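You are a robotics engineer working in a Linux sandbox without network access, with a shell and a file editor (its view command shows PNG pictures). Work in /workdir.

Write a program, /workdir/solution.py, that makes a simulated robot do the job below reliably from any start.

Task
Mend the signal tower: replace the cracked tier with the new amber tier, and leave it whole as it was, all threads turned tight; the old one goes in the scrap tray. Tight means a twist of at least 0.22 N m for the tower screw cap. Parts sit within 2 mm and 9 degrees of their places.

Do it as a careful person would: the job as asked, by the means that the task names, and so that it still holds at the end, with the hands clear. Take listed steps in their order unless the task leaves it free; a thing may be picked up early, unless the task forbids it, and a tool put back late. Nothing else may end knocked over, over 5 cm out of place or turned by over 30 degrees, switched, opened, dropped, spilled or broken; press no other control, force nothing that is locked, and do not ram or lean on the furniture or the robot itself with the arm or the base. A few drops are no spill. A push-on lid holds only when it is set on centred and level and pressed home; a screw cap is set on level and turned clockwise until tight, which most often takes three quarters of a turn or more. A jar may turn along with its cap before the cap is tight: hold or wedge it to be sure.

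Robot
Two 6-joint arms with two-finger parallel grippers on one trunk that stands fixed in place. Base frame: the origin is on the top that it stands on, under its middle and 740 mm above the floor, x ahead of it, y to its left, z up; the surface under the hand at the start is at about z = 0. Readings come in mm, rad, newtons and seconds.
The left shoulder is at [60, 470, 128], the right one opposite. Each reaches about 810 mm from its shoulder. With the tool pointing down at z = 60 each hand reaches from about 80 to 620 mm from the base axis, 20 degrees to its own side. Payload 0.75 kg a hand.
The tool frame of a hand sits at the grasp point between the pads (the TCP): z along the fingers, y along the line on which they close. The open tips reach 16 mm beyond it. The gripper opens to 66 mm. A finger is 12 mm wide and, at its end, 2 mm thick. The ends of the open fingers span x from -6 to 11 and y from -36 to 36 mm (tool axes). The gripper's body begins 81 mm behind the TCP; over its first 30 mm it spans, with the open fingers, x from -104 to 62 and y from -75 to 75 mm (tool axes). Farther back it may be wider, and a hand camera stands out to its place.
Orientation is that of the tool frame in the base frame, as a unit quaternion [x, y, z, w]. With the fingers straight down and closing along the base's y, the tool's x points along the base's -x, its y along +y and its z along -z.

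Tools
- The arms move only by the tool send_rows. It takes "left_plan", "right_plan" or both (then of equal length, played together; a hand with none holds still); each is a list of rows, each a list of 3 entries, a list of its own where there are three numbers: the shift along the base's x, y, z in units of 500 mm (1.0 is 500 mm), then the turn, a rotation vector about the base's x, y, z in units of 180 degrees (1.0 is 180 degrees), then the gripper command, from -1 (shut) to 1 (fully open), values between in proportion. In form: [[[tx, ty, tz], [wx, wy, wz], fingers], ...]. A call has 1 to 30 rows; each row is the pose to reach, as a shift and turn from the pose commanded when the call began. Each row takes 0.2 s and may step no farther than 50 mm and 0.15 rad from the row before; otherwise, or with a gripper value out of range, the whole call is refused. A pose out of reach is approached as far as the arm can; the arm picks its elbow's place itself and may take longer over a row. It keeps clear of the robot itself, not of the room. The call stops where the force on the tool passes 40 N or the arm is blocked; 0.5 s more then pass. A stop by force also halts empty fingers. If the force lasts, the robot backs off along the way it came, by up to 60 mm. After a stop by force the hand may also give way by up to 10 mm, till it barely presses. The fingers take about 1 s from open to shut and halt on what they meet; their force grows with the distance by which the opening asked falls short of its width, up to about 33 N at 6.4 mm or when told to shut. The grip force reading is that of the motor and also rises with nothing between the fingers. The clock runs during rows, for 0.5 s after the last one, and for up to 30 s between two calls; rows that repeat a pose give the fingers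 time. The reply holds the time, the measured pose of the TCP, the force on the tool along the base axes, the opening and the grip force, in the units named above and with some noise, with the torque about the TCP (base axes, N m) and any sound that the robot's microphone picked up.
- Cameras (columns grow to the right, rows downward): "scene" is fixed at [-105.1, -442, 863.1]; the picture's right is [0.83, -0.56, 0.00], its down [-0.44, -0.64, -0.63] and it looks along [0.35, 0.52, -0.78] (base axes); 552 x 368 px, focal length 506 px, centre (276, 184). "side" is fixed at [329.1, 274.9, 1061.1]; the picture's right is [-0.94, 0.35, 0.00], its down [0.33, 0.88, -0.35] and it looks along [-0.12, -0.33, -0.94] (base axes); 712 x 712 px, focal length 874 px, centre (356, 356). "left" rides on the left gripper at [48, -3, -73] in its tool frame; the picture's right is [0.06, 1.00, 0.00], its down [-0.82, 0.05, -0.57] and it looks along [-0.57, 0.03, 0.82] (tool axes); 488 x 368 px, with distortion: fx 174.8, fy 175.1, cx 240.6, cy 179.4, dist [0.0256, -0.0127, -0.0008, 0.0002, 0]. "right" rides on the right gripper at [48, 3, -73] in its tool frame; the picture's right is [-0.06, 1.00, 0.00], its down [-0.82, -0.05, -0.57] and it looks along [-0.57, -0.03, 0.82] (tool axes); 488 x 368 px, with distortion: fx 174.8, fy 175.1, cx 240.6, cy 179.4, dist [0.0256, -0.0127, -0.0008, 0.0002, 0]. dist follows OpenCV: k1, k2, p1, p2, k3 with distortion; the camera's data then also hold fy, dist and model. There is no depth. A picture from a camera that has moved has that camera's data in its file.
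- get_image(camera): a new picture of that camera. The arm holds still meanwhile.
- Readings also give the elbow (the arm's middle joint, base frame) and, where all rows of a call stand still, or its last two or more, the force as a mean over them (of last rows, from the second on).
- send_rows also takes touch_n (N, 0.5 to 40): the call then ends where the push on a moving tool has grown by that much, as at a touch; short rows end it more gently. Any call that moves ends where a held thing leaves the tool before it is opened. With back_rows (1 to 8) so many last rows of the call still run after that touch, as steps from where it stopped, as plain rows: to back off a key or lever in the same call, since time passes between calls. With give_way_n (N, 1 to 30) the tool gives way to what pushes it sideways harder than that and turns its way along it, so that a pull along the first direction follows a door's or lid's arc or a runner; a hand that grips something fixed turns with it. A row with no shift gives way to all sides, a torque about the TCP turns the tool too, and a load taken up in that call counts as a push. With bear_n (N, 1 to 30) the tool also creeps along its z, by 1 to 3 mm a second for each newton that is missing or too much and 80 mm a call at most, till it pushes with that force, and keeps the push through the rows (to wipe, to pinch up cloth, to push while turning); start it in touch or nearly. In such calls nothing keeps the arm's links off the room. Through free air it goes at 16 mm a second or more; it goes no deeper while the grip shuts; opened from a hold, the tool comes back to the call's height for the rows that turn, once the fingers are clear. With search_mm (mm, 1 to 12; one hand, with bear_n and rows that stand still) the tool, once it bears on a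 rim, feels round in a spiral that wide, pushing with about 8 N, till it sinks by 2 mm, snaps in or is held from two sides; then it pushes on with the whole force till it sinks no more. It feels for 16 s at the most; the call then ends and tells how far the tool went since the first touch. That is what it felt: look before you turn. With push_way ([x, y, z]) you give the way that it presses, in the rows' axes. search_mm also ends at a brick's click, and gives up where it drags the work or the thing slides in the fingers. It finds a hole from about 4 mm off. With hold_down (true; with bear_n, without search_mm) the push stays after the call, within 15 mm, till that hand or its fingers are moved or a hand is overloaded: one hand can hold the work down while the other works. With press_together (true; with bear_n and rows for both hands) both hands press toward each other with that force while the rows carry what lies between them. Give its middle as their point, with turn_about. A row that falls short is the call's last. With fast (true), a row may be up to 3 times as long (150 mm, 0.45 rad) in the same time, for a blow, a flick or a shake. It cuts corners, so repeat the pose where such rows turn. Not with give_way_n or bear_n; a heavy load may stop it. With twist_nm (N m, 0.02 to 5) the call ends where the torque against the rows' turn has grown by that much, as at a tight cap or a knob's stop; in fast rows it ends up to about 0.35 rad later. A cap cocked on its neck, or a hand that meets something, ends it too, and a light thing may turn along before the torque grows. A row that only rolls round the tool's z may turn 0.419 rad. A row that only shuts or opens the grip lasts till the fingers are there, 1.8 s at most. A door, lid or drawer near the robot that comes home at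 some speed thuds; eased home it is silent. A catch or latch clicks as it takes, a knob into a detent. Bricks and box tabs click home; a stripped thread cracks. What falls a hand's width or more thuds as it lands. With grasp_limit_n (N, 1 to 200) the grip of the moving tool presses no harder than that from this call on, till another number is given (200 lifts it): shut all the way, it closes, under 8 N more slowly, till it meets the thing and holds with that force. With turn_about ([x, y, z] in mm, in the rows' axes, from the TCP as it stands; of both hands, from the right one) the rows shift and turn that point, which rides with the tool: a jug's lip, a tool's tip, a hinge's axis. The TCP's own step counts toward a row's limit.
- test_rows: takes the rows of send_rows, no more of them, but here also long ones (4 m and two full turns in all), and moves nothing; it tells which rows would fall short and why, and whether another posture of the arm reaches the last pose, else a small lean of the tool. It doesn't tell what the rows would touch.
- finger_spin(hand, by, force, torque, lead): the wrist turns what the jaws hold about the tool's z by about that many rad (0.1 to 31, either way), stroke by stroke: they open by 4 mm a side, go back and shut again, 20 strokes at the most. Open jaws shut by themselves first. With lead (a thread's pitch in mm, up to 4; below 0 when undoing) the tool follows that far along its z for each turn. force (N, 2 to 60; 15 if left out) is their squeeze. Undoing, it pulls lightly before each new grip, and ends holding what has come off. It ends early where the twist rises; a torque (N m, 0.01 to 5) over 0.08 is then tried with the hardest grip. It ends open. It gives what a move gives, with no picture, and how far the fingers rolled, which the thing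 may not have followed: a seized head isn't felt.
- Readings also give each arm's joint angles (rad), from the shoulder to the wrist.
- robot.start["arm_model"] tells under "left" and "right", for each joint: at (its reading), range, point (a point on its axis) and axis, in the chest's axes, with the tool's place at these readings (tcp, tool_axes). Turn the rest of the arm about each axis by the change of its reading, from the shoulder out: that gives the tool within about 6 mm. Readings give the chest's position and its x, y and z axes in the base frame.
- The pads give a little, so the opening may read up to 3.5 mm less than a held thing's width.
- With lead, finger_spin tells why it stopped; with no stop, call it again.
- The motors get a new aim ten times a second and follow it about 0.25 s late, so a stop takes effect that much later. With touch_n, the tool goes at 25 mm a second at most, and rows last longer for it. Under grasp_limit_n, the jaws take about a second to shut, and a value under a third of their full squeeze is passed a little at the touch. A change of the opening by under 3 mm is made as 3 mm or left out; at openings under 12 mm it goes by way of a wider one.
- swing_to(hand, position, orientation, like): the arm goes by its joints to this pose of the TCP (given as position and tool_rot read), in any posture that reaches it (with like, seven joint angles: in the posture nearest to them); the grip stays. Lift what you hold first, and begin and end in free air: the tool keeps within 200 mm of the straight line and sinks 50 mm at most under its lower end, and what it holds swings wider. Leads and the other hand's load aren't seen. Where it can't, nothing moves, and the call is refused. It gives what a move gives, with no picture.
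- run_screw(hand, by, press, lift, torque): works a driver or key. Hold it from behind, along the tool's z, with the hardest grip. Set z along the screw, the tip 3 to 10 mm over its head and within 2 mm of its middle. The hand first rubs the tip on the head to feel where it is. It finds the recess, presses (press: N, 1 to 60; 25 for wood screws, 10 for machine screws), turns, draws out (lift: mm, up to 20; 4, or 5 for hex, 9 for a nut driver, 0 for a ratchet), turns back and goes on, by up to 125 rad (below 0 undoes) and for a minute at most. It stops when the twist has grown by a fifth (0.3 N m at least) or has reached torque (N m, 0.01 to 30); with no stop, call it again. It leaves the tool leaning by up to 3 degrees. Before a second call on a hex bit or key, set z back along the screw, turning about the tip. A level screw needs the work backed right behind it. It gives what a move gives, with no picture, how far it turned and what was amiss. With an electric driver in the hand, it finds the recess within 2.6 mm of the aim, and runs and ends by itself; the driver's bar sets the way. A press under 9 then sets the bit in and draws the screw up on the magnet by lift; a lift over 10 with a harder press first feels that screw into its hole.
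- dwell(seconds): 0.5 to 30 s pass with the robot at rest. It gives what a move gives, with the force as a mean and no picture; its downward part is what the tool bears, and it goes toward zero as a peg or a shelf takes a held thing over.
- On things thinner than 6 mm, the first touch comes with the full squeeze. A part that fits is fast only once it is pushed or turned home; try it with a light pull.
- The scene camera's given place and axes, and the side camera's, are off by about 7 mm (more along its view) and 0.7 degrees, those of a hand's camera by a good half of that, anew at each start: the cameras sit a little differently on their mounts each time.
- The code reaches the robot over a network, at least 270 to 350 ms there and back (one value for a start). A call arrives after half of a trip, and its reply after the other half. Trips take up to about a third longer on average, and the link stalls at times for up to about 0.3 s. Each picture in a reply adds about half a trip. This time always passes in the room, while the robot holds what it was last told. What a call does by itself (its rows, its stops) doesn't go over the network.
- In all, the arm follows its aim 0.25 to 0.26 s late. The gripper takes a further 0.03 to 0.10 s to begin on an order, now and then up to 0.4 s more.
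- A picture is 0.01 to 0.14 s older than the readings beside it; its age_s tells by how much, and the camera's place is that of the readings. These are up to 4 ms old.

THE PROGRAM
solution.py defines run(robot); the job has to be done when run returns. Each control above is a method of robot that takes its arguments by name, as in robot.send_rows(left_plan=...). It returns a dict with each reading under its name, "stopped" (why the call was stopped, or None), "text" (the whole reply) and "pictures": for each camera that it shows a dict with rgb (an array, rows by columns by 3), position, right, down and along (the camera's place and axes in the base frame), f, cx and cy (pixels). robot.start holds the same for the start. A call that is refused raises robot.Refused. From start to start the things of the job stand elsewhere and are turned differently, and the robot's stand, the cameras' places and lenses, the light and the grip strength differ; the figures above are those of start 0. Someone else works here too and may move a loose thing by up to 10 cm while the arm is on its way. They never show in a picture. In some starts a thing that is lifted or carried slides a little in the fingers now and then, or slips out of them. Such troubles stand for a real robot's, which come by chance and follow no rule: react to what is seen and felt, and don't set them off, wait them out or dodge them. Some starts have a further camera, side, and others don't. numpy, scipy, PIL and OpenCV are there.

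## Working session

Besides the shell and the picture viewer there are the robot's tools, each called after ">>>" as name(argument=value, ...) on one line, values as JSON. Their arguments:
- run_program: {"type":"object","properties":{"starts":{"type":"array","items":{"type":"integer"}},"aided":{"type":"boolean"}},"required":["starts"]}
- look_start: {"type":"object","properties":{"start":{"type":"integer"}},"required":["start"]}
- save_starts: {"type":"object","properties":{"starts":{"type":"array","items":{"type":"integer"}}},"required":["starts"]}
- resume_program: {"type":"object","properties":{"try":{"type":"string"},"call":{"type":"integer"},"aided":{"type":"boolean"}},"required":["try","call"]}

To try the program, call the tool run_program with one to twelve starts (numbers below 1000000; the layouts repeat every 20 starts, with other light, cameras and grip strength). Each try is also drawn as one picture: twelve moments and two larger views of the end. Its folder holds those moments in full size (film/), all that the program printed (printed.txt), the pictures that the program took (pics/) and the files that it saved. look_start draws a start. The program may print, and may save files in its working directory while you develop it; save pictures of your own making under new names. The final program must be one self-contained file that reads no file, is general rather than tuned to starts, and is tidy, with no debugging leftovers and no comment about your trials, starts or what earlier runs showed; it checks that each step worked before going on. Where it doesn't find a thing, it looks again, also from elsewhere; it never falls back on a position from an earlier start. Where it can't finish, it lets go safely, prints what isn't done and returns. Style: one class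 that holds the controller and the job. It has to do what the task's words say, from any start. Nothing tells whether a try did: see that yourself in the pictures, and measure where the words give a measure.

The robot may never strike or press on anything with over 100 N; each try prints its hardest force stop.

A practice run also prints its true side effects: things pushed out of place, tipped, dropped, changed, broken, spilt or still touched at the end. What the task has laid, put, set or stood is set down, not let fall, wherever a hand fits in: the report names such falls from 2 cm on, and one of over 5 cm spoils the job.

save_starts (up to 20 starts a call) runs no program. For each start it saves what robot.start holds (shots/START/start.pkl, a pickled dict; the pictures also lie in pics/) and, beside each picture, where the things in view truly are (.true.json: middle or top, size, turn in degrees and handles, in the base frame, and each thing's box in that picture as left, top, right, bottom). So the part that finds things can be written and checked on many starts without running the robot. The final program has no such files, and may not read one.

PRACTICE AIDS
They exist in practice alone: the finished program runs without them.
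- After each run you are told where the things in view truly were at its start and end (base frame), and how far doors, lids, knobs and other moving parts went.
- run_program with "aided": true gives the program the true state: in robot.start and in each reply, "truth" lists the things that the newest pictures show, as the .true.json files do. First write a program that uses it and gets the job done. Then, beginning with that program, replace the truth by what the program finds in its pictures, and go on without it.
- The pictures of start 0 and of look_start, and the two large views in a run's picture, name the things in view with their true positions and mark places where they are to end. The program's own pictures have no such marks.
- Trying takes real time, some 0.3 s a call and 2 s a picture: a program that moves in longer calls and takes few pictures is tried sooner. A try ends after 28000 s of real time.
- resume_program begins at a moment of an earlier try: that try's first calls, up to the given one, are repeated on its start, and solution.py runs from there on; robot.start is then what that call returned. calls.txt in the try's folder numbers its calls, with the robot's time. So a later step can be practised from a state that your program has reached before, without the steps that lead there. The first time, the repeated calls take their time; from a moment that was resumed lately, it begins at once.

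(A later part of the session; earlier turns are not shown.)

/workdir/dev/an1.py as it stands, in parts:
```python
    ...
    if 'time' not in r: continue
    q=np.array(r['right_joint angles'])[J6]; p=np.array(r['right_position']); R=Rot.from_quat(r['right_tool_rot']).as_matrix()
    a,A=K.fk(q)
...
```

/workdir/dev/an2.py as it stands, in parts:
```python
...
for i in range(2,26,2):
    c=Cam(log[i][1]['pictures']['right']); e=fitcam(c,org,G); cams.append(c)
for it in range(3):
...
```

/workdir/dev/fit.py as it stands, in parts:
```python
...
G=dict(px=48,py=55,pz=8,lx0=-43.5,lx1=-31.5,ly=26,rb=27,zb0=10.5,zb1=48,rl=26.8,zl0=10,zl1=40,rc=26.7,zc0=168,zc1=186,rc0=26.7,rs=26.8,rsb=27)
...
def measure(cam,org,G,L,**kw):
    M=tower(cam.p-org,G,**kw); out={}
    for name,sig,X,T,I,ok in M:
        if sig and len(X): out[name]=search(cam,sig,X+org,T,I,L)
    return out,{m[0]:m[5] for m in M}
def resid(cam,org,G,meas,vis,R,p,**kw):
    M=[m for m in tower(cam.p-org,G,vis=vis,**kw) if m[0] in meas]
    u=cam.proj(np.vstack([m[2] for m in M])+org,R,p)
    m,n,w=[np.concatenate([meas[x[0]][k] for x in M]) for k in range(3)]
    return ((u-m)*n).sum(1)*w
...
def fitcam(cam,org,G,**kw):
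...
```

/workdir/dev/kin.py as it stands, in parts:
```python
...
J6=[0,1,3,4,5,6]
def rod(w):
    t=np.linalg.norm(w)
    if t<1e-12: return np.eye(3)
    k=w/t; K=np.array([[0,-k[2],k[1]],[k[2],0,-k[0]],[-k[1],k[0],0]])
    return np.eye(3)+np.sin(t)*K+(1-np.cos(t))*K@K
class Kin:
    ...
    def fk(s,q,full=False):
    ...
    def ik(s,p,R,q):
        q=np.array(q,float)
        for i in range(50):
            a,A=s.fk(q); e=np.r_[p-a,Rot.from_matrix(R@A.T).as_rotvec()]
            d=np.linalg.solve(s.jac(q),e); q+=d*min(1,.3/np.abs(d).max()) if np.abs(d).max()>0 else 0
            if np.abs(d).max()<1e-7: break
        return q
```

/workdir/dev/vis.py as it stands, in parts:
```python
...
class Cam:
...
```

>>> run_program(starts=[0,8,15], aided=true)

```text
start 0: the program ran to its end; ended at 157 s after 113 calls; force stops 0; side effects: none; picture: runs/003_start0/film.png
truly, at the start (base frame, mm): green tier middle [220.0, -50.0, 65.0], turned -90.0 degrees; amber tier middle [101.0, -24.0, 23.0], turned 144.0 degrees; red tier middle [220.0, -50.0, 145.0], turned -90.0 degrees; tower screw cap middle [220.0, -50.0, 177.0], turned -90.0 degrees; cracked tier middle [220.0, -50.0, 105.0], turned -90.0 degrees; scrap top [270.0, 190.0, 4.0], turned -87.0 degrees; scrap tray middle [270.0, 190.0, 20.0], turned -87.0 degrees; purple tier middle [330.0, -275.0, 23.0], turned -20.0 degrees; signal tower leaflet middle [551.0, 72.0, 133.0], turned -74.0 degrees; blue tier middle [260.0, -350.0, 23.0], turned -120.0 degrees
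truly, at the end (base frame, mm): green tier middle [220.0, -50.0, 65.0], turned -90.0 degrees; amber tier middle [101.0, -24.0, 23.0], turned 144.0 degrees; red tier middle [220.0, -50.0, 145.0], turned -90.0 degrees; tower screw cap middle [220.0, -50.0, 177.0], turned -90.0 degrees; cracked tier middle [220.0, -50.0, 105.0], turned -90.0 degrees; scrap top [270.0, 190.0, 4.0], turned -87.0 degrees; blue tier middle [260.0, -350.0, 23.0], turned -120.0 degrees; purple tier middle [330.0, -275.0, 23.0], turned -20.0 degrees; scrap tray middle [270.0, 190.0, 20.0], turned -87.0 degrees
13.1 -71.  232.7] err [ 0.22 -2.31  2.7 ] rerr [0.18 0.96 0.08] F [3.3, 3.4, 4.2] T [-0.21, 0.07, 0.01] w 65.9 0.0 stop None []
step t 129.8 p [213.1 -71.  232.6] err [-0.78 -2.31  2.6 ] rerr [0.18 0.96 0.08] F [0.4, 2.0, 2.3] T [-0.15, 0.0, 0.01] w 65.9 0.1 stop None []
step t 131.0 p [213.1 -71.  232.6] err [-1.78 -2.31  2.6 ] rerr [0.18 0.96 0.08] F [0.1, 0.8, 2.5] T [-0.14, 0.02, -0.01] w 65.9 0.1 stop None []
step t 132.3 p [213.8 -71.1 232.6] err [-2.08 -2.41  2.6 ] rerr [0.18 0.96 0.08] F [-1.7, -2.1, -0.9] T [-0.08, 0.02, -0.02] w 65.9 0.1 stop None []
step t 133.5 p [214.5 -71.3 232.8] err [-2.38 -2.61  2.8 ] rerr [0.18 0.96 0.08] F [-1.2, -2.6, -0.3] T [-0.1, 0.02, -0.04] w 65.9 0.1 stop None []
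step t 134.8 p [215.1 -71.7 232.5] err [-2.78 -3.01  2.5 ] rerr [0.18 0.96 0.08] F [-1.2, -3.2, -0.3] T [-0.06, -0.03, -0.02] w 65.9 0.0 stop None []
step t 136.0 p [216.3 -72.1 232.8] err [-2.58 -3.41  2.8 ] rerr [0.18 0.96 0.08] F [-3.4, -6.9, -3.7] T [0.02, -0.06, -0.05] w 65.9 0.0 stop None []
step t 137.3 p [216.3 -72.1 232.8] err [-2.58 -4.41  2.8 ] rerr [0.18 0.96 0.08] F [-3.5, -8.7, -4.7] T [0.03, -0.08, -0.01] w 65.9 0.1 stop None []
step t 138.5 p [216.6 -71.1 232.4] err [-2.28 -4.41  2.4 ] rerr [0.18 0.96 0.08] F [-4.6, -9.3, -5.2] T [0.15, -0.08, 0.0] w 65.9 0.0 stop None []
step t 139.8 p [217.3 -70.2 231.8] err [-1.58 -4.51  1.8 ] rerr [0.27 1.02 0.08] F [-5.2, -10.9, -4.8] T [0.14, -0.12, 0.01] w 65.9 0.1 stop None []
step t 141.1 p [217.7 -69.  232.6] err [-1.18 -4.31  2.6 ] rerr [0.27 1.02 0.08] F [-4.2, -10.6, -6.6] T [0.2, -0.12, -0.01] w 65.9 0.1 stop None []
step t 142.3 p [217.8 -68.5 232.2] err [-1.08 -4.81  2.2 ] rerr [0.27 1.02 0.08] F [-4.5, -11.3, -6.3] T [0.17, -0.12, -0.02] w 65.9 0.1 stop None []
step t 143.6 p [218.1 -66.8 231.7] err [-0.78 -4.11  1.7 ] rerr [0.27 1.02 0.08] F [-4.1, -11.1, -6.3] T [0.18, -0.15, 0.01] w 65.9 0.0 stop None []
dwell t 146.4 p [218.1 -66.7 231.7] err [-0.78 -4.01  1.7 ] rerr [0.27 1.02 0.08] F [-4.3, -11.4, -5.3] T [0.19, -0.08, 0.01] w 65.9 0.1 stop None []
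dwell t 152.2 p [218.1 -66.7 231.7] err [-0.78 -4.01  1.7 ] rerr [0.27 1.02 0.08] F [-4.2, -10.8, -5.7] T [0.2, -0.11, 0.02] w 65.9 0.0 stop None []
move t 153.7 p [212.9 -72.2 268.7] err [ 0.02 -3.51 -1.3 ] rerr [-0.3   1.04  0.24] F [-3.6, -10.4, -6.9] T [0.16, -0.13, 0.02] w 65.9 0.1 stop None []
move t 157.2 p [ 252.3 -400.   332.7] err [2.3 0.  2.7] rerr [0.57 0.34 0.23] F [5.6, 2.5, 3.8] T [0.13, -0.16, 0.02] w 65.9 0.0 stop None []

start 8: the program ran to its end; ended at 291 s after 219 calls; force stops 0; side effects: none; picture: runs/003_start8/film.png
truly, at the start (base frame, mm): green tier middle [170.0, 0.0, 65.0], turned -90.0 degrees; amber tier middle [96.0, -84.0, 23.0], turned 91.0 degrees; red tier middle [170.0, 0.0, 145.0], turned -90.0 degrees; tower screw cap middle [170.0, 0.0, 177.0], turned -90.0 degrees; cracked tier middle [170.0, 0.0, 105.0], turned -90.0 degrees; scrap top [220.0, 240.0, 4.0], turned -87.0 degrees; signal tower leaflet middle [471.0, 309.0, 133.0], turned -86.0 degrees; scrap tray middle [220.0, 240.0, 20.0], turned -87.0 degrees; blue tier middle [210.0, -300.0, 23.0], turned -120.0 degrees; purple tier middle [280.0, -225.0, 23.0], turned -20.0 degrees
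truly, at the end (base frame, mm): green tier middle [170.0, 0.0, 65.0], turned -90.0 degrees; amber tier middle [96.0, -84.0, 23.0], turned 91.0 degrees; red tier middle [170.0, 0.0, 145.0], turned -90.0 degrees; tower screw cap middle [170.0, 0.0, 177.0], turned -90.0 degrees; cracked tier middle [170.0, 0.0, 105.0], turned -90.0 degrees; scrap top [220.0, 240.0, 4.0], turned -87.0 degrees; blue tier middle [210.0, -300.0, 23.0], turned -120.0 degrees; scrap tray middle [220.0, 240.0, 20.0], turned -87.0 degrees; purple tier middle [280.0, -225.0, 23.0], turned -20.0 degrees
  0.43 -14.4 ] rerr [1.84 1.03 0.15] F [-1.0, 3.7, -5.4] T [-0.21, -0.14, 0.03] w 65.9 0.1 stop None []
back t 265.4 p [163.5  18.8 216. ] err [ -1.94  -0.67 -14.  ] rerr [1.91 1.12 0.15] F [3.7, -15.7, 5.1] T [0.21, 0.02, -0.01] w 65.9 0.0 stop None []
step t 267.0 p [163.5  18.8 216. ] err [ -2.94  -0.67 -14.  ] rerr [1.91 1.12 0.15] F [3.1, -14.0, 4.2] T [0.23, -0.03, -0.03] w 65.9 0.1 stop None []
step t 268.3 p [163.8  18.9 216. ] err [ -3.64  -0.57 -14.  ] rerr [1.91 1.12 0.15] F [0.8, -3.5, -1.6] T [-0.05, -0.05, 0.0] w 65.9 0.1 stop None []
step t 269.5 p [165.7  19.  216.1] err [ -2.74  -0.47 -13.9 ] rerr [1.91 1.12 0.06] F [0.3, -5.0, -0.2] T [0.13, -0.02, 0.01] w 65.9 0.0 stop None []
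step t 270.7 p [166.7  19.2 216.3] err [ -2.74  -0.27 -13.7 ] rerr [1.91 1.12 0.06] F [-0.4, -1.5, -2.4] T [0.06, 0.0, 0.01] w 65.9 0.0 stop None []
step t 271.9 p [167.4  19.4 216.1] err [ -3.04  -0.07 -13.9 ] rerr [1.91 1.12 0.06] F [0.1, 0.0, -2.7] T [0.06, -0.06, 0.03] w 65.9 0.1 stop None []
step t 273.1 p [168.4  19.7 216.3] err [ -3.04   0.23 -13.7 ] rerr [1.91 1.12 0.06] F [-2.1, 1.1, -2.8] T [0.17, -0.03, 0.04] w 65.9 0.1 stop None []
step t 274.3 p [169.   19.8 216.4] err [ -2.44  -0.67 -13.6 ] rerr [1.91 1.12 0.06] F [1.4, -6.3, 1.1] T [0.12, -0.03, 0.04] w 65.9 0.0 stop None []
step t 275.5 p [169.7  20.  215.5] err [ -1.74  -1.47 -14.5 ] rerr [1.91 1.12 0.06] F [3.0, -14.2, 4.6] T [0.22, -0.01, 0.0] w 65.9 0.0 stop None []
step t 276.8 p [169.7  20.  215.5] err [ -1.74  -2.47 -14.5 ] rerr [1.91 1.12 0.06] F [3.5, -13.2, 3.9] T [0.21, -0.01, -0.02] w 65.9 0.0 stop None []
step t 278.0 p [170.   21.6 215.6] err [ -1.44  -1.87 -14.4 ] rerr [1.91 1.12 0.06] F [3.2, -15.7, 4.7] T [0.23, -0.01, 0.05] w 65.9 0.0 stop None []
step t 279.2 p [170.9  22.2 215.6] err [ -0.54  -2.27 -14.4 ] rerr [1.82 1.19 0.06] F [3.3, -13.8, 5.1] T [0.16, 0.02, -0.02] w 65.9 0.1 stop None []
step t 280.4 p [170.9  24.  216.1] err [ -0.54  -1.47 -13.9 ] rerr [1.82 1.19 0.06] F [3.7, -14.2, 3.4] T [0.18, 0.01, -0.02] w 65.9 0.1 stop None []
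dwell t 283.2 p [170.9  24.  216.4] err [ -0.54  -1.47 -13.6 ] rerr [1.82 1.19 0.06] F [3.8, -13.8, 4.8] T [0.17, -0.02, 0.0] w 65.9 0.0 stop None []
dwell t 289.0 p [170.9  24.  216.4] err [ -0.54  -1.47 -13.6 ] rerr [1.82 1.19 0.06] F [3.1, -13.3, 5.2] T [0.14, -0.02, 0.01] w 65.9 0.1 stop None []
move t 290.4 p [169.3  20.4 269.8] err [ 3.86  0.93 -0.2 ] rerr [0.18 0.59 0.15] F [-3.1, 14.2, -8.3] T [-0.2, -0.09, 0.0] w 65.9 0.0 stop None []

start 15: the program ran to its end; ended at 312 s after 219 calls; force stops 0; side effects: none; picture: runs/003_start15/film.png
truly, at the start (base frame, mm): green tier middle [270.0, 0.0, 65.0], turned -90.0 degrees; amber tier middle [289.0, -116.0, 23.0], turned 32.0 degrees; red tier middle [270.0, 0.0, 145.0], turned -90.0 degrees; tower screw cap middle [270.0, 0.0, 177.0], turned -90.0 degrees; cracked tier middle [270.0, 0.0, 105.0], turned -90.0 degrees; scrap top [320.0, 240.0, 4.0], turned -87.0 degrees; blue tier middle [310.0, -300.0, 23.0], turned -120.0 degrees; scrap tray middle [320.0, 240.0, 20.0], turned -87.0 degrees; signal tower leaflet middle [534.0, 196.0, 133.0], turned -79.0 degrees; purple tier middle [380.0, -225.0, 23.0], turned -20.0 degrees
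truly, at the end (base frame, mm): green tier middle [270.0, 0.0, 65.0], turned -90.0 degrees; amber tier middle [289.0, -116.0, 23.0], turned 32.0 degrees; red tier middle [270.0, 0.0, 145.0], turned -90.0 degrees; tower screw cap middle [270.0, 0.0, 177.0], turned -90.0 degrees; cracked tier middle [270.0, 0.0, 105.0], turned -90.0 degrees; scrap top [320.0, 240.0, 4.0], turned -87.0 degrees; blue tier middle [310.0, -300.0, 23.0], turned -120.0 degrees; scrap tray middle [320.0, 240.0, 20.0], turned -87.0 degrees; purple tier middle [380.0, -225.0, 23.0], turned -20.0 degrees; signal tower leaflet middle [534.0, 196.0, 133.0], turned -79.0 degrees
1.84 -4.9 ] rerr [0.49 1.18 0.01] F [-6.0, 13.2, -9.3] T [-0.24, -0.11, 0.01] w 65.9 0.0 stop None []
back t 285.5 p [260.3  17.8 214.2] err [ -1.54  -0.46 -15.8 ] rerr [1.69 1.77 0.16] F [7.4, -17.6, 7.0] T [0.22, 0.11, 0.03] w 65.9 0.1 stop None []
step t 287.4 p [261.1  17.9 214.3] err [ -1.74  -0.36 -15.7 ] rerr [1.69 1.77 0.16] F [-0.3, -1.1, -2.7] T [-0.09, -0.02, -0.02] w 65.9 0.0 stop None []
step t 288.7 p [261.8  18.4 214.4] err [ -2.04   0.14 -15.6 ] rerr [1.69 1.77 0.16] F [-0.8, 0.9, -4.5] T [-0.17, 0.0, 0.01] w 65.9 0.0 stop None []
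step t 290.0 p [262.7  18.4 214.9] err [ -2.14   0.14 -15.1 ] rerr [1.53 1.74 0.16] F [-2.2, 6.2, -5.3] T [-0.21, -0.05, 0.0] w 65.9 0.0 stop None []
step t 291.2 p [263.9  18.7 215.5] err [ -1.94   0.44 -14.5 ] rerr [1.47 1.64 0.16] F [-3.1, 5.5, -6.1] T [-0.21, -0.06, -0.02] w 65.9 0.0 stop None []
step t 292.6 p [265.3  19.  215.8] err [ -1.54   0.74 -14.2 ] rerr [1.47 1.64 0.01] F [-3.6, 6.6, -6.8] T [-0.23, -0.08, 0.0] w 65.9 0.1 stop None []
step t 293.8 p [265.2  19.1 216.9] err [ -2.64   0.84 -13.1 ] rerr [1.31 1.61 0.01] F [-4.2, 5.8, -6.6] T [-0.25, -0.12, 0.0] w 65.9 0.1 stop None []
step t 295.1 p [265.9  19.4 217. ] err [ -1.94   0.14 -13.  ] rerr [1.31 1.61 0.01] F [0.2, -1.6, -1.6] T [-0.07, -0.01, 0.02] w 65.9 0.0 stop None []
step t 296.3 p [266.1  19.5 217. ] err [ -1.74  -0.76 -13.  ] rerr [1.31 1.61 0.01] F [4.6, -11.3, 3.7] T [0.06, 0.01, -0.03] w 65.9 0.0 stop None []
step t 297.6 p [266.1  20.1 214.2] err [ -1.74  -1.16 -15.8 ] rerr [1.6  1.83 0.01] F [8.5, -17.9, 6.0] T [0.22, 0.1, -0.03] w 65.9 0.0 stop None []
step t 298.9 p [265.8  21.  214.5] err [ -2.04  -1.26 -15.5 ] rerr [1.76 1.87 0.01] F [8.5, -19.2, 7.9] T [0.2, 0.11, 0.0] w 65.9 0.0 stop None []
step t 300.2 p [266.5  22.4 214.7] err [ -1.34  -0.86 -15.3 ] rerr [1.76 1.87 0.01] F [7.0, -16.0, 4.9] T [0.14, 0.15, -0.01] w 65.9 0.0 stop None []
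step t 301.6 p [266.3  23.1 214. ] err [ -1.54  -1.16 -16.  ] rerr [1.76 1.87 0.01] F [7.2, -15.8, 6.3] T [0.22, 0.17, 0.0] w 65.9 0.1 stop None []
dwell t 304.5 p [266.3  23.1 214. ] err [ -1.54  -1.16 -16.  ] rerr [1.76 1.87 0.01] F [8.0, -18.3, 5.8] T [0.26, 0.14, -0.04] w 65.9 0.1 stop None []
dwell t 310.4 p [266.3  23.1 214. ] err [ -1.54  -1.16 -16.  ] rerr [1.76 1.87 0.01] F [8.1, -17.8, 6.2] T [0.18, 0.13, 0.0] w 65.9 0.1 stop None []
move t 311.9 p [262.1  21.4 271.1] err [0.26 3.14 1.1 ] rerr [-0.01  0.83  0.26] F [-7.5, 15.9, -9.4] T [-0.19, -0.12, -0.03] w 65.9 0.0 stop None []
```

```bash
cd /workdir; cat > dev/an3.py <<'E'
import pickle,sys; sys.path.insert(0,'dev')
from fit import *
np.set_printoptions(precision=2, suppress=True, linewidth=200)
cams=[]
for s,T in ((0,(220,-50)),(8,(170,0)),(15,(270,0))):
    log=pickle.load(open(f'runs/003_start{s}/log.pkl','rb')); org=np.array([*T,0.])
    for i,(tag,r,cmd) in enumerate(log):
        for h,p in (r.get('pictures') or {}).items():
            c=Cam(p); c.e=fitcam(c,org,G); c.org=org; c.key=(s,h,i,log[i-1][0]); c.rep=log[i-1][1]; c.prev=[e[1] for e in log[:i-1] if 'time' in e[1]][-1]; cams.append(c)
print(np.array([c.e for c in cams]))
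keys=[k for k in G if k not in('zc1','rsb','zc0')]
for it in range(4):
    H=np.zeros((len(keys),)*2); b=np.zeros(len(keys)); st=[]; rs=[]
    for c in cams:
        m,v=measure(c,c.org,G,2.5)
        r0=resid(c,c.org,G,m,v,c.R,c.p); w=1/np.sqrt(1+(r0/.4)**2); rs.append(r0[r0!=0])
        A=np.array([(resid(c,c.org,{**G,k:G[k]+.01},m,v,c.R,c.p)-r0)/.01 for k in keys]).T*w[:,None]
        B=np.array([(resid(c,c.org,G,m,v,rod(x[:3])@c.R,c.p+x[3:])-r0)/1e-4 for x in np.eye(6)*1e-4]).T*w[:,None]
        Bi=np.linalg.pinv(B); Ap=A-B@(Bi@A); H+=Ap.T@Ap; b+=Ap.T@(r0*w); st.append((Bi,A,r0*w))
    k=keys.index('zb1'); H[k,k]+=1e5; b[k]+=1e5*(G['zb1']-48)
    d=-np.linalg.solve(H+np.eye(len(keys))*1e-2,b)
    for k,x in zip(keys,d): G[k]+=x
    for c,(Bi,A,r) in zip(cams,st):
        x=-Bi@(r+A@d); c.R=rod(x[:3])@c.R; c.p=c.p+x[3:]
    print({k:round(float(v),2) for k,v in G.items()},np.median(np.abs(np.concatenate(rs))))
for c in cams:
    c.R,c.p=c.R0.copy(),c.p0.copy(); c.e=fitcam(c,c.org,G); c.sig={}; c.img=None
pickle.dump((cams,G),open('dev/cal.pkl','wb'))
for c in cams:
    if c.key[0]==8 and c.key[3]!='rand': print(c.key,'%.2f'%c.e,'dp',c.p-c.p0,'drot',np.degrees(Rot.from_matrix(c.R@c.R0.T).as_rotvec()))
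E
time python3 dev/an3.py
```

```text
[0.3  0.31 0.34 0.29 0.34 0.28 0.3  0.28 0.31 0.18 0.2  0.25 0.23 0.27 0.25 0.25 0.27 0.23 0.24 0.16 0.27 0.3  0.24 0.25 0.26 0.28 0.14 0.24 0.23 0.26 0.19 0.28 0.3  0.31 0.29 0.3  0.32 0.34 0.36
 0.34 0.29 0.31 0.29 0.28 0.31 0.16 0.25 0.24 0.29 0.26 0.19 0.26 0.29 0.23 0.2  0.18 0.24 0.31 0.27 0.24 0.25 0.27 0.18 0.26 0.23 0.23 0.21 0.32 0.29 0.3  0.31 0.32 0.32 0.29 0.28 0.3  0.35 0.37
 0.3  0.35 0.31 0.27 0.21 0.23 0.28 0.21 0.28 0.21 0.32 0.29 0.31 0.17 0.24 0.28 0.27 0.28 0.2  0.2  0.25 0.26 0.17 0.19 0.29 0.29 0.29 0.3  0.3  0.3  0.29 0.27 0.38 0.3  0.29 0.27 0.28 0.25 0.29
 0.18 0.24 0.22 0.27 0.3  0.22 0.25 0.26 0.26 0.25 0.16 0.18 0.27 0.26 0.27 0.23 0.23 0.14 0.26 0.23 0.23 0.17 0.29 0.26 0.31 0.27 0.28 0.35 0.3  0.25 0.3  0.35 0.35 0.3  0.31 0.33 0.29 0.21 0.25
 0.26 0.27 0.26 0.21 0.29 0.26 0.29 0.19 0.27 0.27 0.31 0.24 0.24 0.22 0.2  0.29 0.2  0.26 0.36 0.35 0.33 0.3  0.35 0.34]
{'px': 48.67, 'py': 55.5, 'pz': 8.61, 'lx0': -45.56, 'lx1': -32.2, 'ly': 26.58, 'rb': 26.64, 'zb0': 10.43, 'zb1': 48.0, 'rl': 26.64, 'zl0': 9.8, 'zl1': 39.99, 'rc': 26.58, 'zc0': 168.0, 'zc1': 186.0, 'rc0': 26.51, 'rs': 27.0, 'rsb': 27.0} 0.2711529423865372
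{'px': 48.96, 'py': 55.67, 'pz': 8.71, 'lx0': -45.72, 'lx1': -32.4, 'ly': 26.71, 'rb': 26.6, 'zb0': 10.35, 'zb1': 48.0, 'rl': 26.6, 'zl0': 9.75, 'zl1': 40.03, 'rc': 26.52, 'zc0': 168.0, 'zc1': 186.0, 'rc0': 26.43, 'rs': 27.12, 'rsb': 27.0} 0.21719935881846195
{'px': 49.06, 'py': 55.72, 'pz': 8.79, 'lx0': -45.76, 'lx1': -32.45, 'ly': 26.75, 'rb': 26.57, 'zb0': 10.31, 'zb1': 48.0, 'rl': 26.56, 'zl0': 9.73, 'zl1': 40.05, 'rc': 26.49, 'zc0': 168.0, 'zc1': 186.0, 'rc0': 26.39, 'rs': 27.21, 'rsb': 27.0} 0.21055424415024185
{'px': 49.09, 'py': 55.73, 'pz': 8.84, 'lx0': -45.75, 'lx1': -32.45, 'ly': 26.76, 'rb': 26.54, 'zb0': 10.3, 'zb1': 48.0, 'rl': 26.53, 'zl0': 9.72, 'zl1': 40.06, 'rc': 26.46, 'zc0': 168.0, 'zc1': 186.0, 'rc0': 26.35, 'rs': 27.28, 'rsb': 27.0} 0.20763865043658492
(8, 'right', 2, 'roll') 0.25 dp [-10.36   1.04   4.31] drot [ 2.97 -1.22 -1.09]
(8, 'right', 4, 'roll') 0.25 dp [-11.9    5.33   5.83] drot [ 2.47 -1.32 -1.52]
(8, 'right', 6, 'roll') 0.22 dp [-10.32   9.07   7.31] drot [ 2.   -1.14 -1.7 ]
(8, 'right', 8, 'roll') 0.26 dp [-12.31   5.53   5.54] drot [ 2.47 -1.42 -1.59]
(8, 'right', 10, 'roll') 0.25 dp [-10.07   0.99   4.4 ] drot [ 2.98 -1.27 -0.91]
(8, 'right', 12, 'roll') 0.27 dp [-7.86 -1.35  5.22] drot [ 3.32 -1.04 -1.47]
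(8, 'right', 14, 'roll') 0.35 dp [-4.05 -0.68  6.66] drot [ 3.03 -0.44 -2.26]
(8, 'right', 16, 'roll') 0.30 dp [-7.69 -0.71  5.26] drot [ 3.25 -1.04 -1.46]
(8, 'right', 18, 'roll') 0.24 dp [-10.55   1.22   4.25] drot [ 2.93 -1.27 -1.11]
(8, 'right', 84, 'back') 0.25 dp [-10.49   1.24   4.56] drot [ 2.94 -1.24 -1.17]
(8, 'right', 87, 'back') 0.22 dp [-10.53   0.85   4.66] drot [ 2.95 -1.27 -1.18]
(8, 'right', 90, 'back') 0.22 dp [-10.62   0.84   4.37] drot [ 2.98 -1.29 -1.09]
(8, 'right', 93, 'back') 0.23 dp [-10.32   0.75   4.51] drot [ 3.01 -1.22 -1.18]
(8, 'right', 96, 'back') 0.24 dp [-10.83   0.81   4.5 ] drot [ 2.98 -1.29 -1.26]
(8, 'left', 114, 'roll') 0.24 dp [-6.13  2.83 16.65] drot [-2.72  1.73 -2.09]
(8, 'left', 116, 'roll') 0.25 dp [-2.8   3.85 15.01] drot [-2.68  1.85 -2.2 ]
(8, 'left', 118, 'roll') 0.30 dp [-0.    2.14 15.75] drot [-2.45  1.98 -2.16]
(8, 'left', 120, 'roll') 0.26 dp [-2.71  3.3  15.67] drot [-2.74  1.94 -2.19]
(8, 'left', 122, 'roll') 0.25 dp [-5.83  2.19 16.61] drot [-2.75  1.82 -2.26]
(8, 'left', 124, 'roll') 0.24 dp [-7.31 -0.64 18.58] drot [-2.59  1.73 -1.93]
(8, 'left', 126, 'roll') 0.23 dp [-6.23 -3.54 20.2 ] drot [-2.38  1.59 -1.74]
(8, 'left', 128, 'roll') 0.22 dp [-7.4  -1.09 18.52] drot [-2.57  1.72 -1.94]
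(8, 'left', 130, 'roll') 0.23 dp [-5.94  1.99 16.75] drot [-2.67  1.81 -2.02]
(8, 'left', 191, 'back') 0.22 dp [-5.8   2.9  16.88] drot [-2.75  1.8  -2.25]
(8, 'left', 194, 'back') 0.22 dp [-6.28  2.65 16.9 ] drot [-2.74  1.77 -2.04]
(8, 'left', 197, 'back') 0.22 dp [-6.24  3.13 16.64] drot [-2.77  1.76 -2.12]
(8, 'left', 200, 'back') 0.22 dp [-5.99  2.52 16.78] drot [-2.77  1.82 -2.13]
(8, 'left', 203, 'back') 0.23 dp [-5.91  2.35 16.68] drot [-2.73  1.82 -2.2 ]
real	2m57.539s
user	2m50.026s
sys	0m1.925s
```

```bash
cd /workdir; cat > dev/an4.py <<'E'
import pickle,sys; sys.path.insert(0,'dev')
from fit import *; from kin import *
np.set_printoptions(precision=2, suppress=True, linewidth=200)
cams,G=pickle.load(open('dev/cal.pkl','rb'))
def torque(K,q,com):
    p,R,P,A=K.fk(q,True); g=np.array([0,0,-9.81])
    pts=[(P[1]+P[2])/2,(P[2]+P[4])/2,p+R@com]; ms=[.8,.9,.9]; first=[1,2,5]
    tau=np.zeros(6)
    for x,m,f in zip(pts,ms,first):
        for j in range(f+1): tau[j]+=A[j]@np.cross((x-P[j])/1000,m*g)
    return tau
for s,h in sorted({c.key[:2] for c in cams}):
    cs=[c for c in cams if c.key[:2]==(s,h)]
    K=Kin(pickle.load(open(f'shots/{s}/start.pkl','rb')),h)
    D=[]
    for c in cs:
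        p=np.array(c.rep[h+'_position']); R=Rot.from_quat(c.rep[h+'_tool_rot']).as_matrix()
        q=K.ik(p,R,np.array(c.rep[h+'_joint angles'])[J6]); _,_,P,A=K.fk(q,True)
        Jc=np.vstack([A.T,np.cross(A,c.p0-P).T])
        y=np.r_[Rot.from_matrix(c.R@c.R0.T).as_rotvec(),c.p-c.p0]
        W=np.linalg.cholesky(np.linalg.inv(c.cov+np.diag([3e-4]*3+[.1]*3)**2)).T
        tau=torque(K,q,np.array([-10,0,-110]))
        M=np.zeros((6,6)); M[:3,:3]=c.R0; M[3:,3:]=c.R0
        B=np.zeros((6,6)); B[:3,:3]=np.eye(3); B[3:,3:]=np.eye(3); B[3:,:3]=np.cross(np.eye(3),c.p0-K.pt[0]).T
        F=dict(off=Jc*np.pi/180,cam=M*([np.pi/180]*3+[1]*3),sag=(Jc*tau*np.pi/180)[:,1:5],gain=Jc*(q-np.array([1.1,.2,1.2,0,1.6,0]))*np.pi/180,base=B*([np.pi/180]*3+[1]*3),play=(Jc*np.tanh(tau/.03)*np.pi/180)[:,3:5],
               lag=Jc*np.sign(q-np.array(c.prev[h+'_joint angles'])[J6])*np.pi/180)
        D.append((F,y,W,tau))
    print('==',s,h,len(cs),'tau',np.mean([d[3] for d in D],0),np.std([d[3] for d in D],0))
    for names in (['off','cam'],['off','cam','sag'],['off','cam','sag','play'],['off','cam','sag','play','gain'],['off','cam','sag','play','base'],['off','cam','sag','play','lag']):
        A=np.vstack([W@np.hstack([F[n] for n in names]) for F,y,W,_ in D]); b=np.concatenate([W@y for F,y,W,_ in D])
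        x=np.linalg.solve(A.T@A+np.eye(A.shape[1])/9,A.T@b)
        res=np.array([y-np.hstack([F[n] for n in names])@x for F,y,W,_ in D])
        k=0; o=''
        for n in names: m=D[0][0][n].shape[1]; o+=f' {n}{x[k:k+m]}'; k+=m
        print('chi %.2f'%np.sqrt(np.mean((A@x-b)**2)),np.degrees(res[:,:3].std(0)),res[:,3:].std(0),o if len(names)<5 else o[o.index(names[-1]):])
E
time python3 dev/an4.py
```

```text
== 0 right 36 tau [ 0.    5.31  4.04 -0.04  0.12  0.  ] [0.   2.02 0.13 0.17 0.12 0.01]
chi 3.42 [0.28 0.19 0.34] [2.43 1.98 1.11]  off[ 0.29 -0.87  0.26  1.65 -1.9  -4.59] cam[-0.3  -0.29  1.54  1.52  2.59 -0.22]
chi 3.37 [0.27 0.2  0.35] [2.42 1.98 1.13]  off[ 0.29 -0.99  0.22  1.65 -1.89 -5.59] cam[-0.3  -0.86  2.37  2.34  2.7  -0.11] sag[ 0.02  0.02  0.23 -0.06]
chi 3.35 [0.27 0.2  0.34] [2.4  1.98 1.13]  off[ 0.28 -0.98  0.33  1.66 -1.93 -5.16] cam[-0.32 -0.62  2.01  2.06  2.78 -0.11] sag[ 0.01 -0.    0.16 -0.15] play[0.02 0.04]
chi 2.21 [0.29 0.2  0.39] [1.92 1.78 1.3 ] gain[1.56 6.57 1.23 1.15 0.56 0.08]
chi 2.80 [0.27 0.19 0.33] [1.66 1.83 1.09] base[-0.14  0.41 -0.24 -7.03  1.14 -6.85]
chi 3.28 [0.27 0.2  0.35] [2.39 1.95 1.12] lag[ 0.02  0.    0.01  0.    0.03 -0.05]
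== 8 left 36 tau [ 0.    6.16  4.05 -0.02  0.12  0.  ] [0.   1.89 0.12 0.12 0.12 0.  ]
chi 3.35 [0.37 0.19 0.25] [1.52 2.48 1.49]  off[-0.2  -0.98  0.67  2.21 -1.71  1.41] cam[ -0.28  -2.15   2.84  -0.82   4.12 -14.3 ]
chi 3.21 [0.35 0.22 0.24] [1.48 2.41 1.49]  off[-0.21 -1.25 -0.88  2.25 -1.67  0.96] cam[ -0.31  -1.89   2.5   -1.24   4.31 -14.12] sag[ 0.03  0.4   0.45 -0.45]
chi 3.14 [0.35 0.23 0.25] [1.47 2.41 1.49]  off[-0.22 -1.26 -1.14  2.26 -1.58  0.39] cam[ -0.28  -1.57   2.06  -1.65   4.08 -14.08] sag[ 0.04  0.45  0.79 -0.33] play[-0.07 -0.08]
chi 2.27 [0.35 0.18 0.27] [1.35 2.14 1.25] gain[ 1.21  2.68  1.12  1.22  0.64 -0.22]
chi 2.89 [0.34 0.14 0.27] [1.12 2.34 1.34] base[-1.07 -0.22  0.35 -3.95 -1.   -5.68]
chi 2.95 [0.36 0.21 0.28] [1.48 2.36 1.45] lag[ 0.01  0.02  0.02 -0.02  0.06 -0.17]
== 8 right 36 tau [ 0.    6.08  4.02 -0.04  0.13  0.  ] [0.   2.04 0.11 0.14 0.13 0.01]
chi 3.20 [0.34 0.17 0.41] [2.51 1.92 1.5 ]  off[ 1.05 -0.81  0.38 -0.31 -2.33  5.9 ] cam[-0.47  2.12 -3.37 -1.68 -2.2  -4.34]
chi 3.15 [0.34 0.17 0.43] [2.57 1.91 1.48]  off[ 1.04 -0.6   0.46 -0.29 -2.21  5.3 ] cam[-0.53  1.78 -2.9  -1.15 -2.4  -4.37] sag[-0.02 -0.05  0.22 -0.03]
chi 3.14 [0.34 0.17 0.43] [2.6  1.9  1.48]  off[ 1.04 -0.6   0.4  -0.3  -2.17  4.98] cam[-0.52  1.59 -2.63 -0.91 -2.47 -4.36] sag[-0.02 -0.05  0.36  0.05] play[-0.02 -0.03]
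chi 2.56 [0.35 0.16 0.35] [2.28 1.59 1.6 ] gain[ 0.93  0.97  1.08  0.66  0.73 -0.11]
chi 2.72 [0.33 0.17 0.41] [1.61 1.82 1.46] base[-0.2   0.36  0.16 -6.6   2.16 -5.86]
chi 3.01 [0.34 0.17 0.41] [2.54 1.81 1.44] lag[ 0.    0.06  0.07 -0.01  0.06 -0.07]
== 15 left 36 tau [ 0.    6.87  3.98 -0.    0.12  0.  ] [0.   1.92 0.15 0.13 0.11 0.  ]
chi 3.48 [0.38 0.23 0.16] [1.7  2.43 1.77]  off[ 0.75 -0.64  0.36 -0.65 -1.77  1.75] cam[ 0.54 -1.23  0.94 -3.86  4.37 -3.13]
chi 3.41 [0.38 0.24 0.15] [1.7  2.41 1.75]  off[ 0.75 -0.69 -0.69 -0.64 -1.64  2.21] cam[ 0.48 -1.5   1.31 -3.47  4.33 -2.94] sag[ 0.01  0.25  0.39 -0.44]
chi 3.36 [0.39 0.24 0.15] [1.7  2.39 1.76]  off[ 0.74 -0.72 -1.06 -0.63 -1.56  3.42] cam[ 0.51 -2.21  2.34 -2.38  4.16 -2.88] sag[ 0.02  0.32  0.68 -0.34] play[-0.06 -0.07]
chi 2.57 [0.35 0.19 0.2 ] [1.44 2.24 1.23] gain[ 0.87  1.42  1.27  1.72  1.12 -0.05]
chi 3.05 [0.33 0.16 0.15] [1.08 2.1  1.42] base[-1.03 -0.28 -0.04 -4.92 -4.55 -5.32]
chi 3.27 [0.39 0.22 0.18] [1.69 2.39 1.68] lag[ 0.01  0.03  0.06 -0.    0.07 -0.09]
== 15 right 36 tau [ 0.    6.83  3.95 -0.02  0.12  0.  ] [0.   2.06 0.16 0.16 0.13 0.01]
chi 3.71 [0.26 0.29 0.31] [1.74 1.89 1.8 ]  off[ 0.57 -0.66  0.76 -1.52 -0.95  0.4 ] cam[  0.05   1.86  -2.23  -2.45   0.45 -13.91]
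chi 2.90 [0.34 0.22 0.32] [1.73 1.99 1.49]  off[ 0.54  0.34  0.12 -1.47 -0.51 -0.19] cam[ -0.14   1.49  -1.77  -1.86  -0.34 -14.45] sag[-0.08 -0.01  0.05  0.01]
chi 2.87 [0.34 0.22 0.33] [1.76 1.99 1.5 ]  off[ 0.54  0.36 -0.18 -1.48 -0.46 -1.58] cam[ -0.14   0.68  -0.62  -0.75  -0.44 -14.46] sag[-0.08  0.05  0.34  0.03] play[-0.05 -0.01]
chi 2.21 [0.32 0.2  0.29] [1.37 1.65 1.26] gain[0.38 0.55 1.21 1.3  1.08 0.05]
chi 2.56 [0.27 0.25 0.33] [1.84 1.67 1.29] base[-0.39  0.21  0.34  1.93  1.44 -2.35]
chi 2.77 [0.33 0.23 0.34] [1.73 1.99 1.44] lag[ 0.    0.03  0.07 -0.01  0.05  0.09]
real	0m2.182s
user	0m1.302s
sys	0m0.289s
```

```bash
cd /workdir; cat > dev/an5.py <<'E'
import pickle,sys; sys.path.insert(0,'dev')
from fit import *
np.set_printoptions(precision=2, suppress=True, linewidth=200)
cams,G=pickle.load(open('dev/cal.pkl','rb'))
for c in cams: c.img=cv2.GaussianBlur(c.rgb.astype(np.float32),(0,0),.6)
gk=[k for k in G if k not in('zc1','rsb','zc0')]
groups=sorted({c.key[:2] for c in cams})
cls=['pl','lb','b0','b1','lens0','lens1','sil','c0','c1']
def klass(n):
    if n[:2] in('pl','lb'): return n[:2]
    if n in cls: return n
    if 's1' in n or 's-1' in n: return 'sil'
    return 'lens'+n[-1]
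bias=np.zeros(len(cls)); N=len(gk)+len(cls)+4*len(groups)
intr=np.zeros((len(groups),4))
for it in range(3):
    H=np.zeros((N,N)); b=np.zeros(N); st=[]; rs=[];rc=[]
    for c in cams:
        m,v=measure(c,c.org,G,2.5); c.sig={}
        wt=np.concatenate([m[k][2] for k in m]); ci=np.concatenate([[cls.index(klass(k))]*len(m[k][2]) for k in m])
        r0=resid(c,c.org,G,m,v,c.R,c.p); r=r0+bias[ci]*wt*-1; w=1/np.sqrt(1+(r/.4)**2); rs.append(r[wt>0]); rc.append(ci[wt>0])
        A=np.zeros((len(r),N))
        A[:,:len(gk)]=np.array([(resid(c,c.org,{**G,k:G[k]+.01},m,v,c.R,c.p)-r0)/.01 for k in gk]).T
        A[np.arange(len(r)),len(gk)+ci]=-wt
        o=len(gk)+len(cls)+4*groups.index(c.key[:2])
        for j,a in enumerate((('f','fy'),('cx',),('cy',),('fy',))):
            for t in a: setattr(c,t,getattr(c,t)+.01)
            A[:,o+j]=(resid(c,c.org,G,m,v,c.R,c.p)-r0)/.01
            for t in a: setattr(c,t,getattr(c,t)-.01)
        A*=w[:,None]
        B=np.array([(resid(c,c.org,G,m,v,rod(x[:3])@c.R,c.p+x[3:])-r0)/1e-4 for x in np.eye(6)*1e-4]).T*w[:,None]
        Bi=np.linalg.pinv(B); Ap=A-B@(Bi@A); H+=Ap.T@Ap; b+=Ap.T@(r*w); st.append((Bi,A,r*w))
    k=gk.index('zb1'); H[k,k]+=1e5; b[k]+=1e5*(G['zb1']-48)
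    d=-np.linalg.solve(H+np.eye(N)*1e-2,b)
    for k,x in zip(gk,d): G[k]+=x
    bias+=d[len(gk):len(gk)+len(cls)]; di=d[len(gk)+len(cls):].reshape(-1,4); intr+=di
    for c,(Bi,A,r) in zip(cams,st):
        x=-Bi@(r+A@d); c.R=rod(x[:3])@c.R; c.p=c.p+x[3:]; e=di[groups.index(c.key[:2])]
        c.f+=e[0]; c.fy+=e[0]+e[3]; c.cx+=e[1]; c.cy+=e[2]
    rs=np.concatenate(rs); rc=np.concatenate(rc)
    print(np.median(np.abs(rs)),[round(float(np.median(np.abs(rs[rc==i]))),2) for i in range(len(cls))])
print({k:round(float(v),2) for k,v in G.items()},dict(zip(cls,bias.round(2).tolist()))); print(groups,intr,0.3*np.sqrt(np.diag(np.linalg.inv(H))[-4:]))
for c in cams: c.img=None
pickle.dump((cams,G),open('dev/cal2.pkl','wb'))
E
time python3 dev/an5.py; sed 's/cal.pkl/cal2.pkl/' dev/an4.py > dev/an4b.py; python3 dev/an4b.py | grep -v play | cut -c1-190
```

```text
0.20669360899696657 [0.21, 0.14, 0.16, 0.15, 0.26, 0.31, 0.53, 0.19, 0.14]
0.17832014199879098 [0.19, 0.09, 0.11, 0.13, 0.23, 0.26, 0.48, 0.17, 0.14]
0.17279487332195698 [0.2, 0.09, 0.1, 0.13, 0.22, 0.23, 0.44, 0.16, 0.13]
{'px': 47.45, 'py': 53.86, 'pz': 9.1, 'lx0': -43.27, 'lx1': -31.97, 'ly': 25.05, 'rb': 26.02, 'zb0': 11.61, 'zb1': 48.0, 'rl': 26.17, 'zl0': 10.54, 'zl1': 39.38, 'rc': 26.45, 'zc0': 168.0, 'zc1': 186.0, 'rc0': 26.0, 'rs': 26.95, 'rsb': 27.0} {'pl': -0.15, 'lb': 0.48, 'b0': -0.07, 'b1': 0.53, 'lens0': -0.28, 'lens1': 0.95, 'sil': -0.44, 'c0': -0.66, 'c1': -1.18}
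[(0, 'right'), (8, 'left'), (8, 'right'), (15, 'left'), (15, 'right')] [[ 9.17  1.81  2.99 -1.3 ]
 [ 7.63 -0.5   3.24 -2.53]
 [ 9.02  1.07  2.87 -1.88]
 [ 7.62  0.27  3.04 -2.38]
 [ 9.04  3.03  2.11 -1.79]] [0.36 0.33 0.28 0.12]
== 0 right 36 tau [ 0.    5.31  4.04 -0.04  0.12  0.  ] [0.   2.02 0.13 0.17 0.12 0.01]
chi 6.60 [0.27 0.37 0.32] [2.33 1.39 2.78]  off[ 0.25 -0.25 -0.19  1.61 -1.58 -7.29] cam[-0.41 -1.51  3.77  4.29  5.7  -6.15]
chi 3.74 [0.45 0.2  0.35] [1.7  2.37 1.86]  off[ 0.3  -2.26 -0.07  1.53 -2.37 -7.58] cam[-0.05 -1.61  4.1   4.4   7.87 -5.55] sag[0.22 0.23 0.52 0.65]
chi 3.53 [0.37 0.13 0.41] [1.77 2.14 1.58] gain[-0.21 -2.35 -0.32 -0.7  -0.33 -0.48]
chi 2.78 [0.23 0.14 0.31] [1.11 1.09 1.13] base[ 0.62  0.14 -0.26 -8.14 -0.82  2.28]
chi 3.62 [0.45 0.17 0.39] [1.67 2.42 1.86] lag[-0.    0.04  0.01 -0.01  0.   -0.15]
== 8 left 36 tau [ 0.    6.16  4.05 -0.02  0.12  0.  ] [0.   1.89 0.12 0.12 0.12 0.  ]
chi 4.77 [0.51 0.27 0.26] [1.83 2.72 2.92]  off[-0.16 -0.34 -0.1   2.13 -1.15 -2.36] cam[ -0.7   -0.15  -0.31  -3.53   5.99 -16.45]
chi 3.60 [0.59 0.19 0.25] [1.23 3.26 2.45]  off[-0.18 -1.65  0.35  2.14 -1.61 -0.29] cam[ -0.53  -1.35   1.42  -1.92   7.29 -15.85] sag[0.13 0.06 0.8  0.57]
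chi 2.84 [0.47 0.15 0.32] [1.35 2.7  1.76] gain[-0.47 -0.08 -1.14 -3.21 -1.32 -0.3 ]
chi 2.75 [0.41 0.14 0.23] [0.96 2.62 1.69] base[-0.54  0.11  0.36 -6.63  3.18  9.02]
chi 3.43 [0.6  0.15 0.32] [1.17 3.34 2.41] lag[-0.01  0.02 -0.01 -0.   -0.03 -0.19]
== 8 right 36 tau [ 0.    6.08  4.02 -0.04  0.13  0.  ] [0.   2.04 0.11 0.14 0.13 0.01]
chi 5.45 [0.27 0.31 0.45] [3.05 1.26 2.28]  off[ 0.96 -0.12 -0.14 -0.23 -1.98 -4.5 ] cam[ -0.68  -3.58   5.05   7.11   0.95 -10.18]
chi 3.58 [0.36 0.15 0.46] [2.6  1.8  1.57]  off[ 1.   -1.72  1.3  -0.28 -2.56 -2.55] cam[-0.37 -2.43  3.54  5.34  2.18 -8.61] sag[ 0.14 -0.15  0.91  0.84]
chi 3.41 [0.28 0.13 0.46] [2.67 1.57 1.25] gain[-0.47 -0.65 -0.49 -1.38 -0.43 -0.46]
chi 2.77 [0.19 0.12 0.42] [1.65 0.94 0.89] base[-0.31  0.37  0.04 -9.32 -2.56  2.87]
chi 3.47 [0.36 0.11 0.44] [2.53 1.84 1.59] lag[-0.02  0.04  0.01 -0.02 -0.02 -0.08]
== 15 left 36 tau [ 0.    6.87  3.98 -0.    0.12  0.  ] [0.   1.92 0.15 0.13 0.11 0.  ]
chi 4.19 [0.41 0.28 0.18] [1.78 2.41 2.11]  off[ 0.76  0.01 -0.43 -0.64 -1.21  4.09] cam[ 0.16 -2.55  2.85 -1.33  6.38 -5.55]
chi 3.39 [0.43 0.17 0.19] [1.36 2.75 1.61]  off[ 0.75 -0.9   1.43 -0.63 -1.51  3.63] cam[ 0.26 -2.31  2.52 -1.82  6.85 -4.53] sag[ 0.07 -0.36  0.98  1.07]
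chi 2.86 [0.38 0.14 0.29] [1.46 2.5  1.17] gain[-0.44 -0.63 -0.81 -3.32 -0.95 -0.29]
chi 2.64 [0.33 0.15 0.17] [0.9  2.26 1.17] base[-0.27  0.15 -0.02 -7.85 -0.11  5.14]
chi 3.30 [0.43 0.17 0.22] [1.29 2.8  1.58] lag[-0.01  0.01  0.03 -0.01 -0.01 -0.09]
== 15 right 36 tau [ 0.    6.83  3.95 -0.02  0.12  0.  ] [0.   2.06 0.16 0.16 0.13 0.01]
chi 3.77 [0.23 0.25 0.34] [1.47 1.18 1.56]  off[ 0.53  0.17  0.04 -1.45 -0.54  1.01] cam[ -0.     3.03  -2.69  -2.6    3.64 -20.37]
chi 3.08 [0.24 0.15 0.35] [1.3  1.32 1.21]  off[ 0.54 -0.82  0.8  -1.47 -0.99 -0.76] cam[  0.21   2.04  -1.26  -1.27   4.24 -19.56] sag[ 0.08 -0.04 -0.16  0.53]
chi 2.88 [0.21 0.15 0.35] [1.3  1.24 1.05] gain[-0.37 -0.07 -0.17 -1.57 -0.15 -0.19]
chi 3.00 [0.2  0.13 0.36] [1.3  1.19 0.99] base[-0.2   0.14  0.26 -0.88 -1.04  2.82]
chi 2.96 [0.25 0.14 0.35] [1.32 1.35 1.19] lag[-0.    0.05  0.04  0.    0.   -0.  ]
real	0m24.492s
user	0m43.865s
sys	0m0.774s
```

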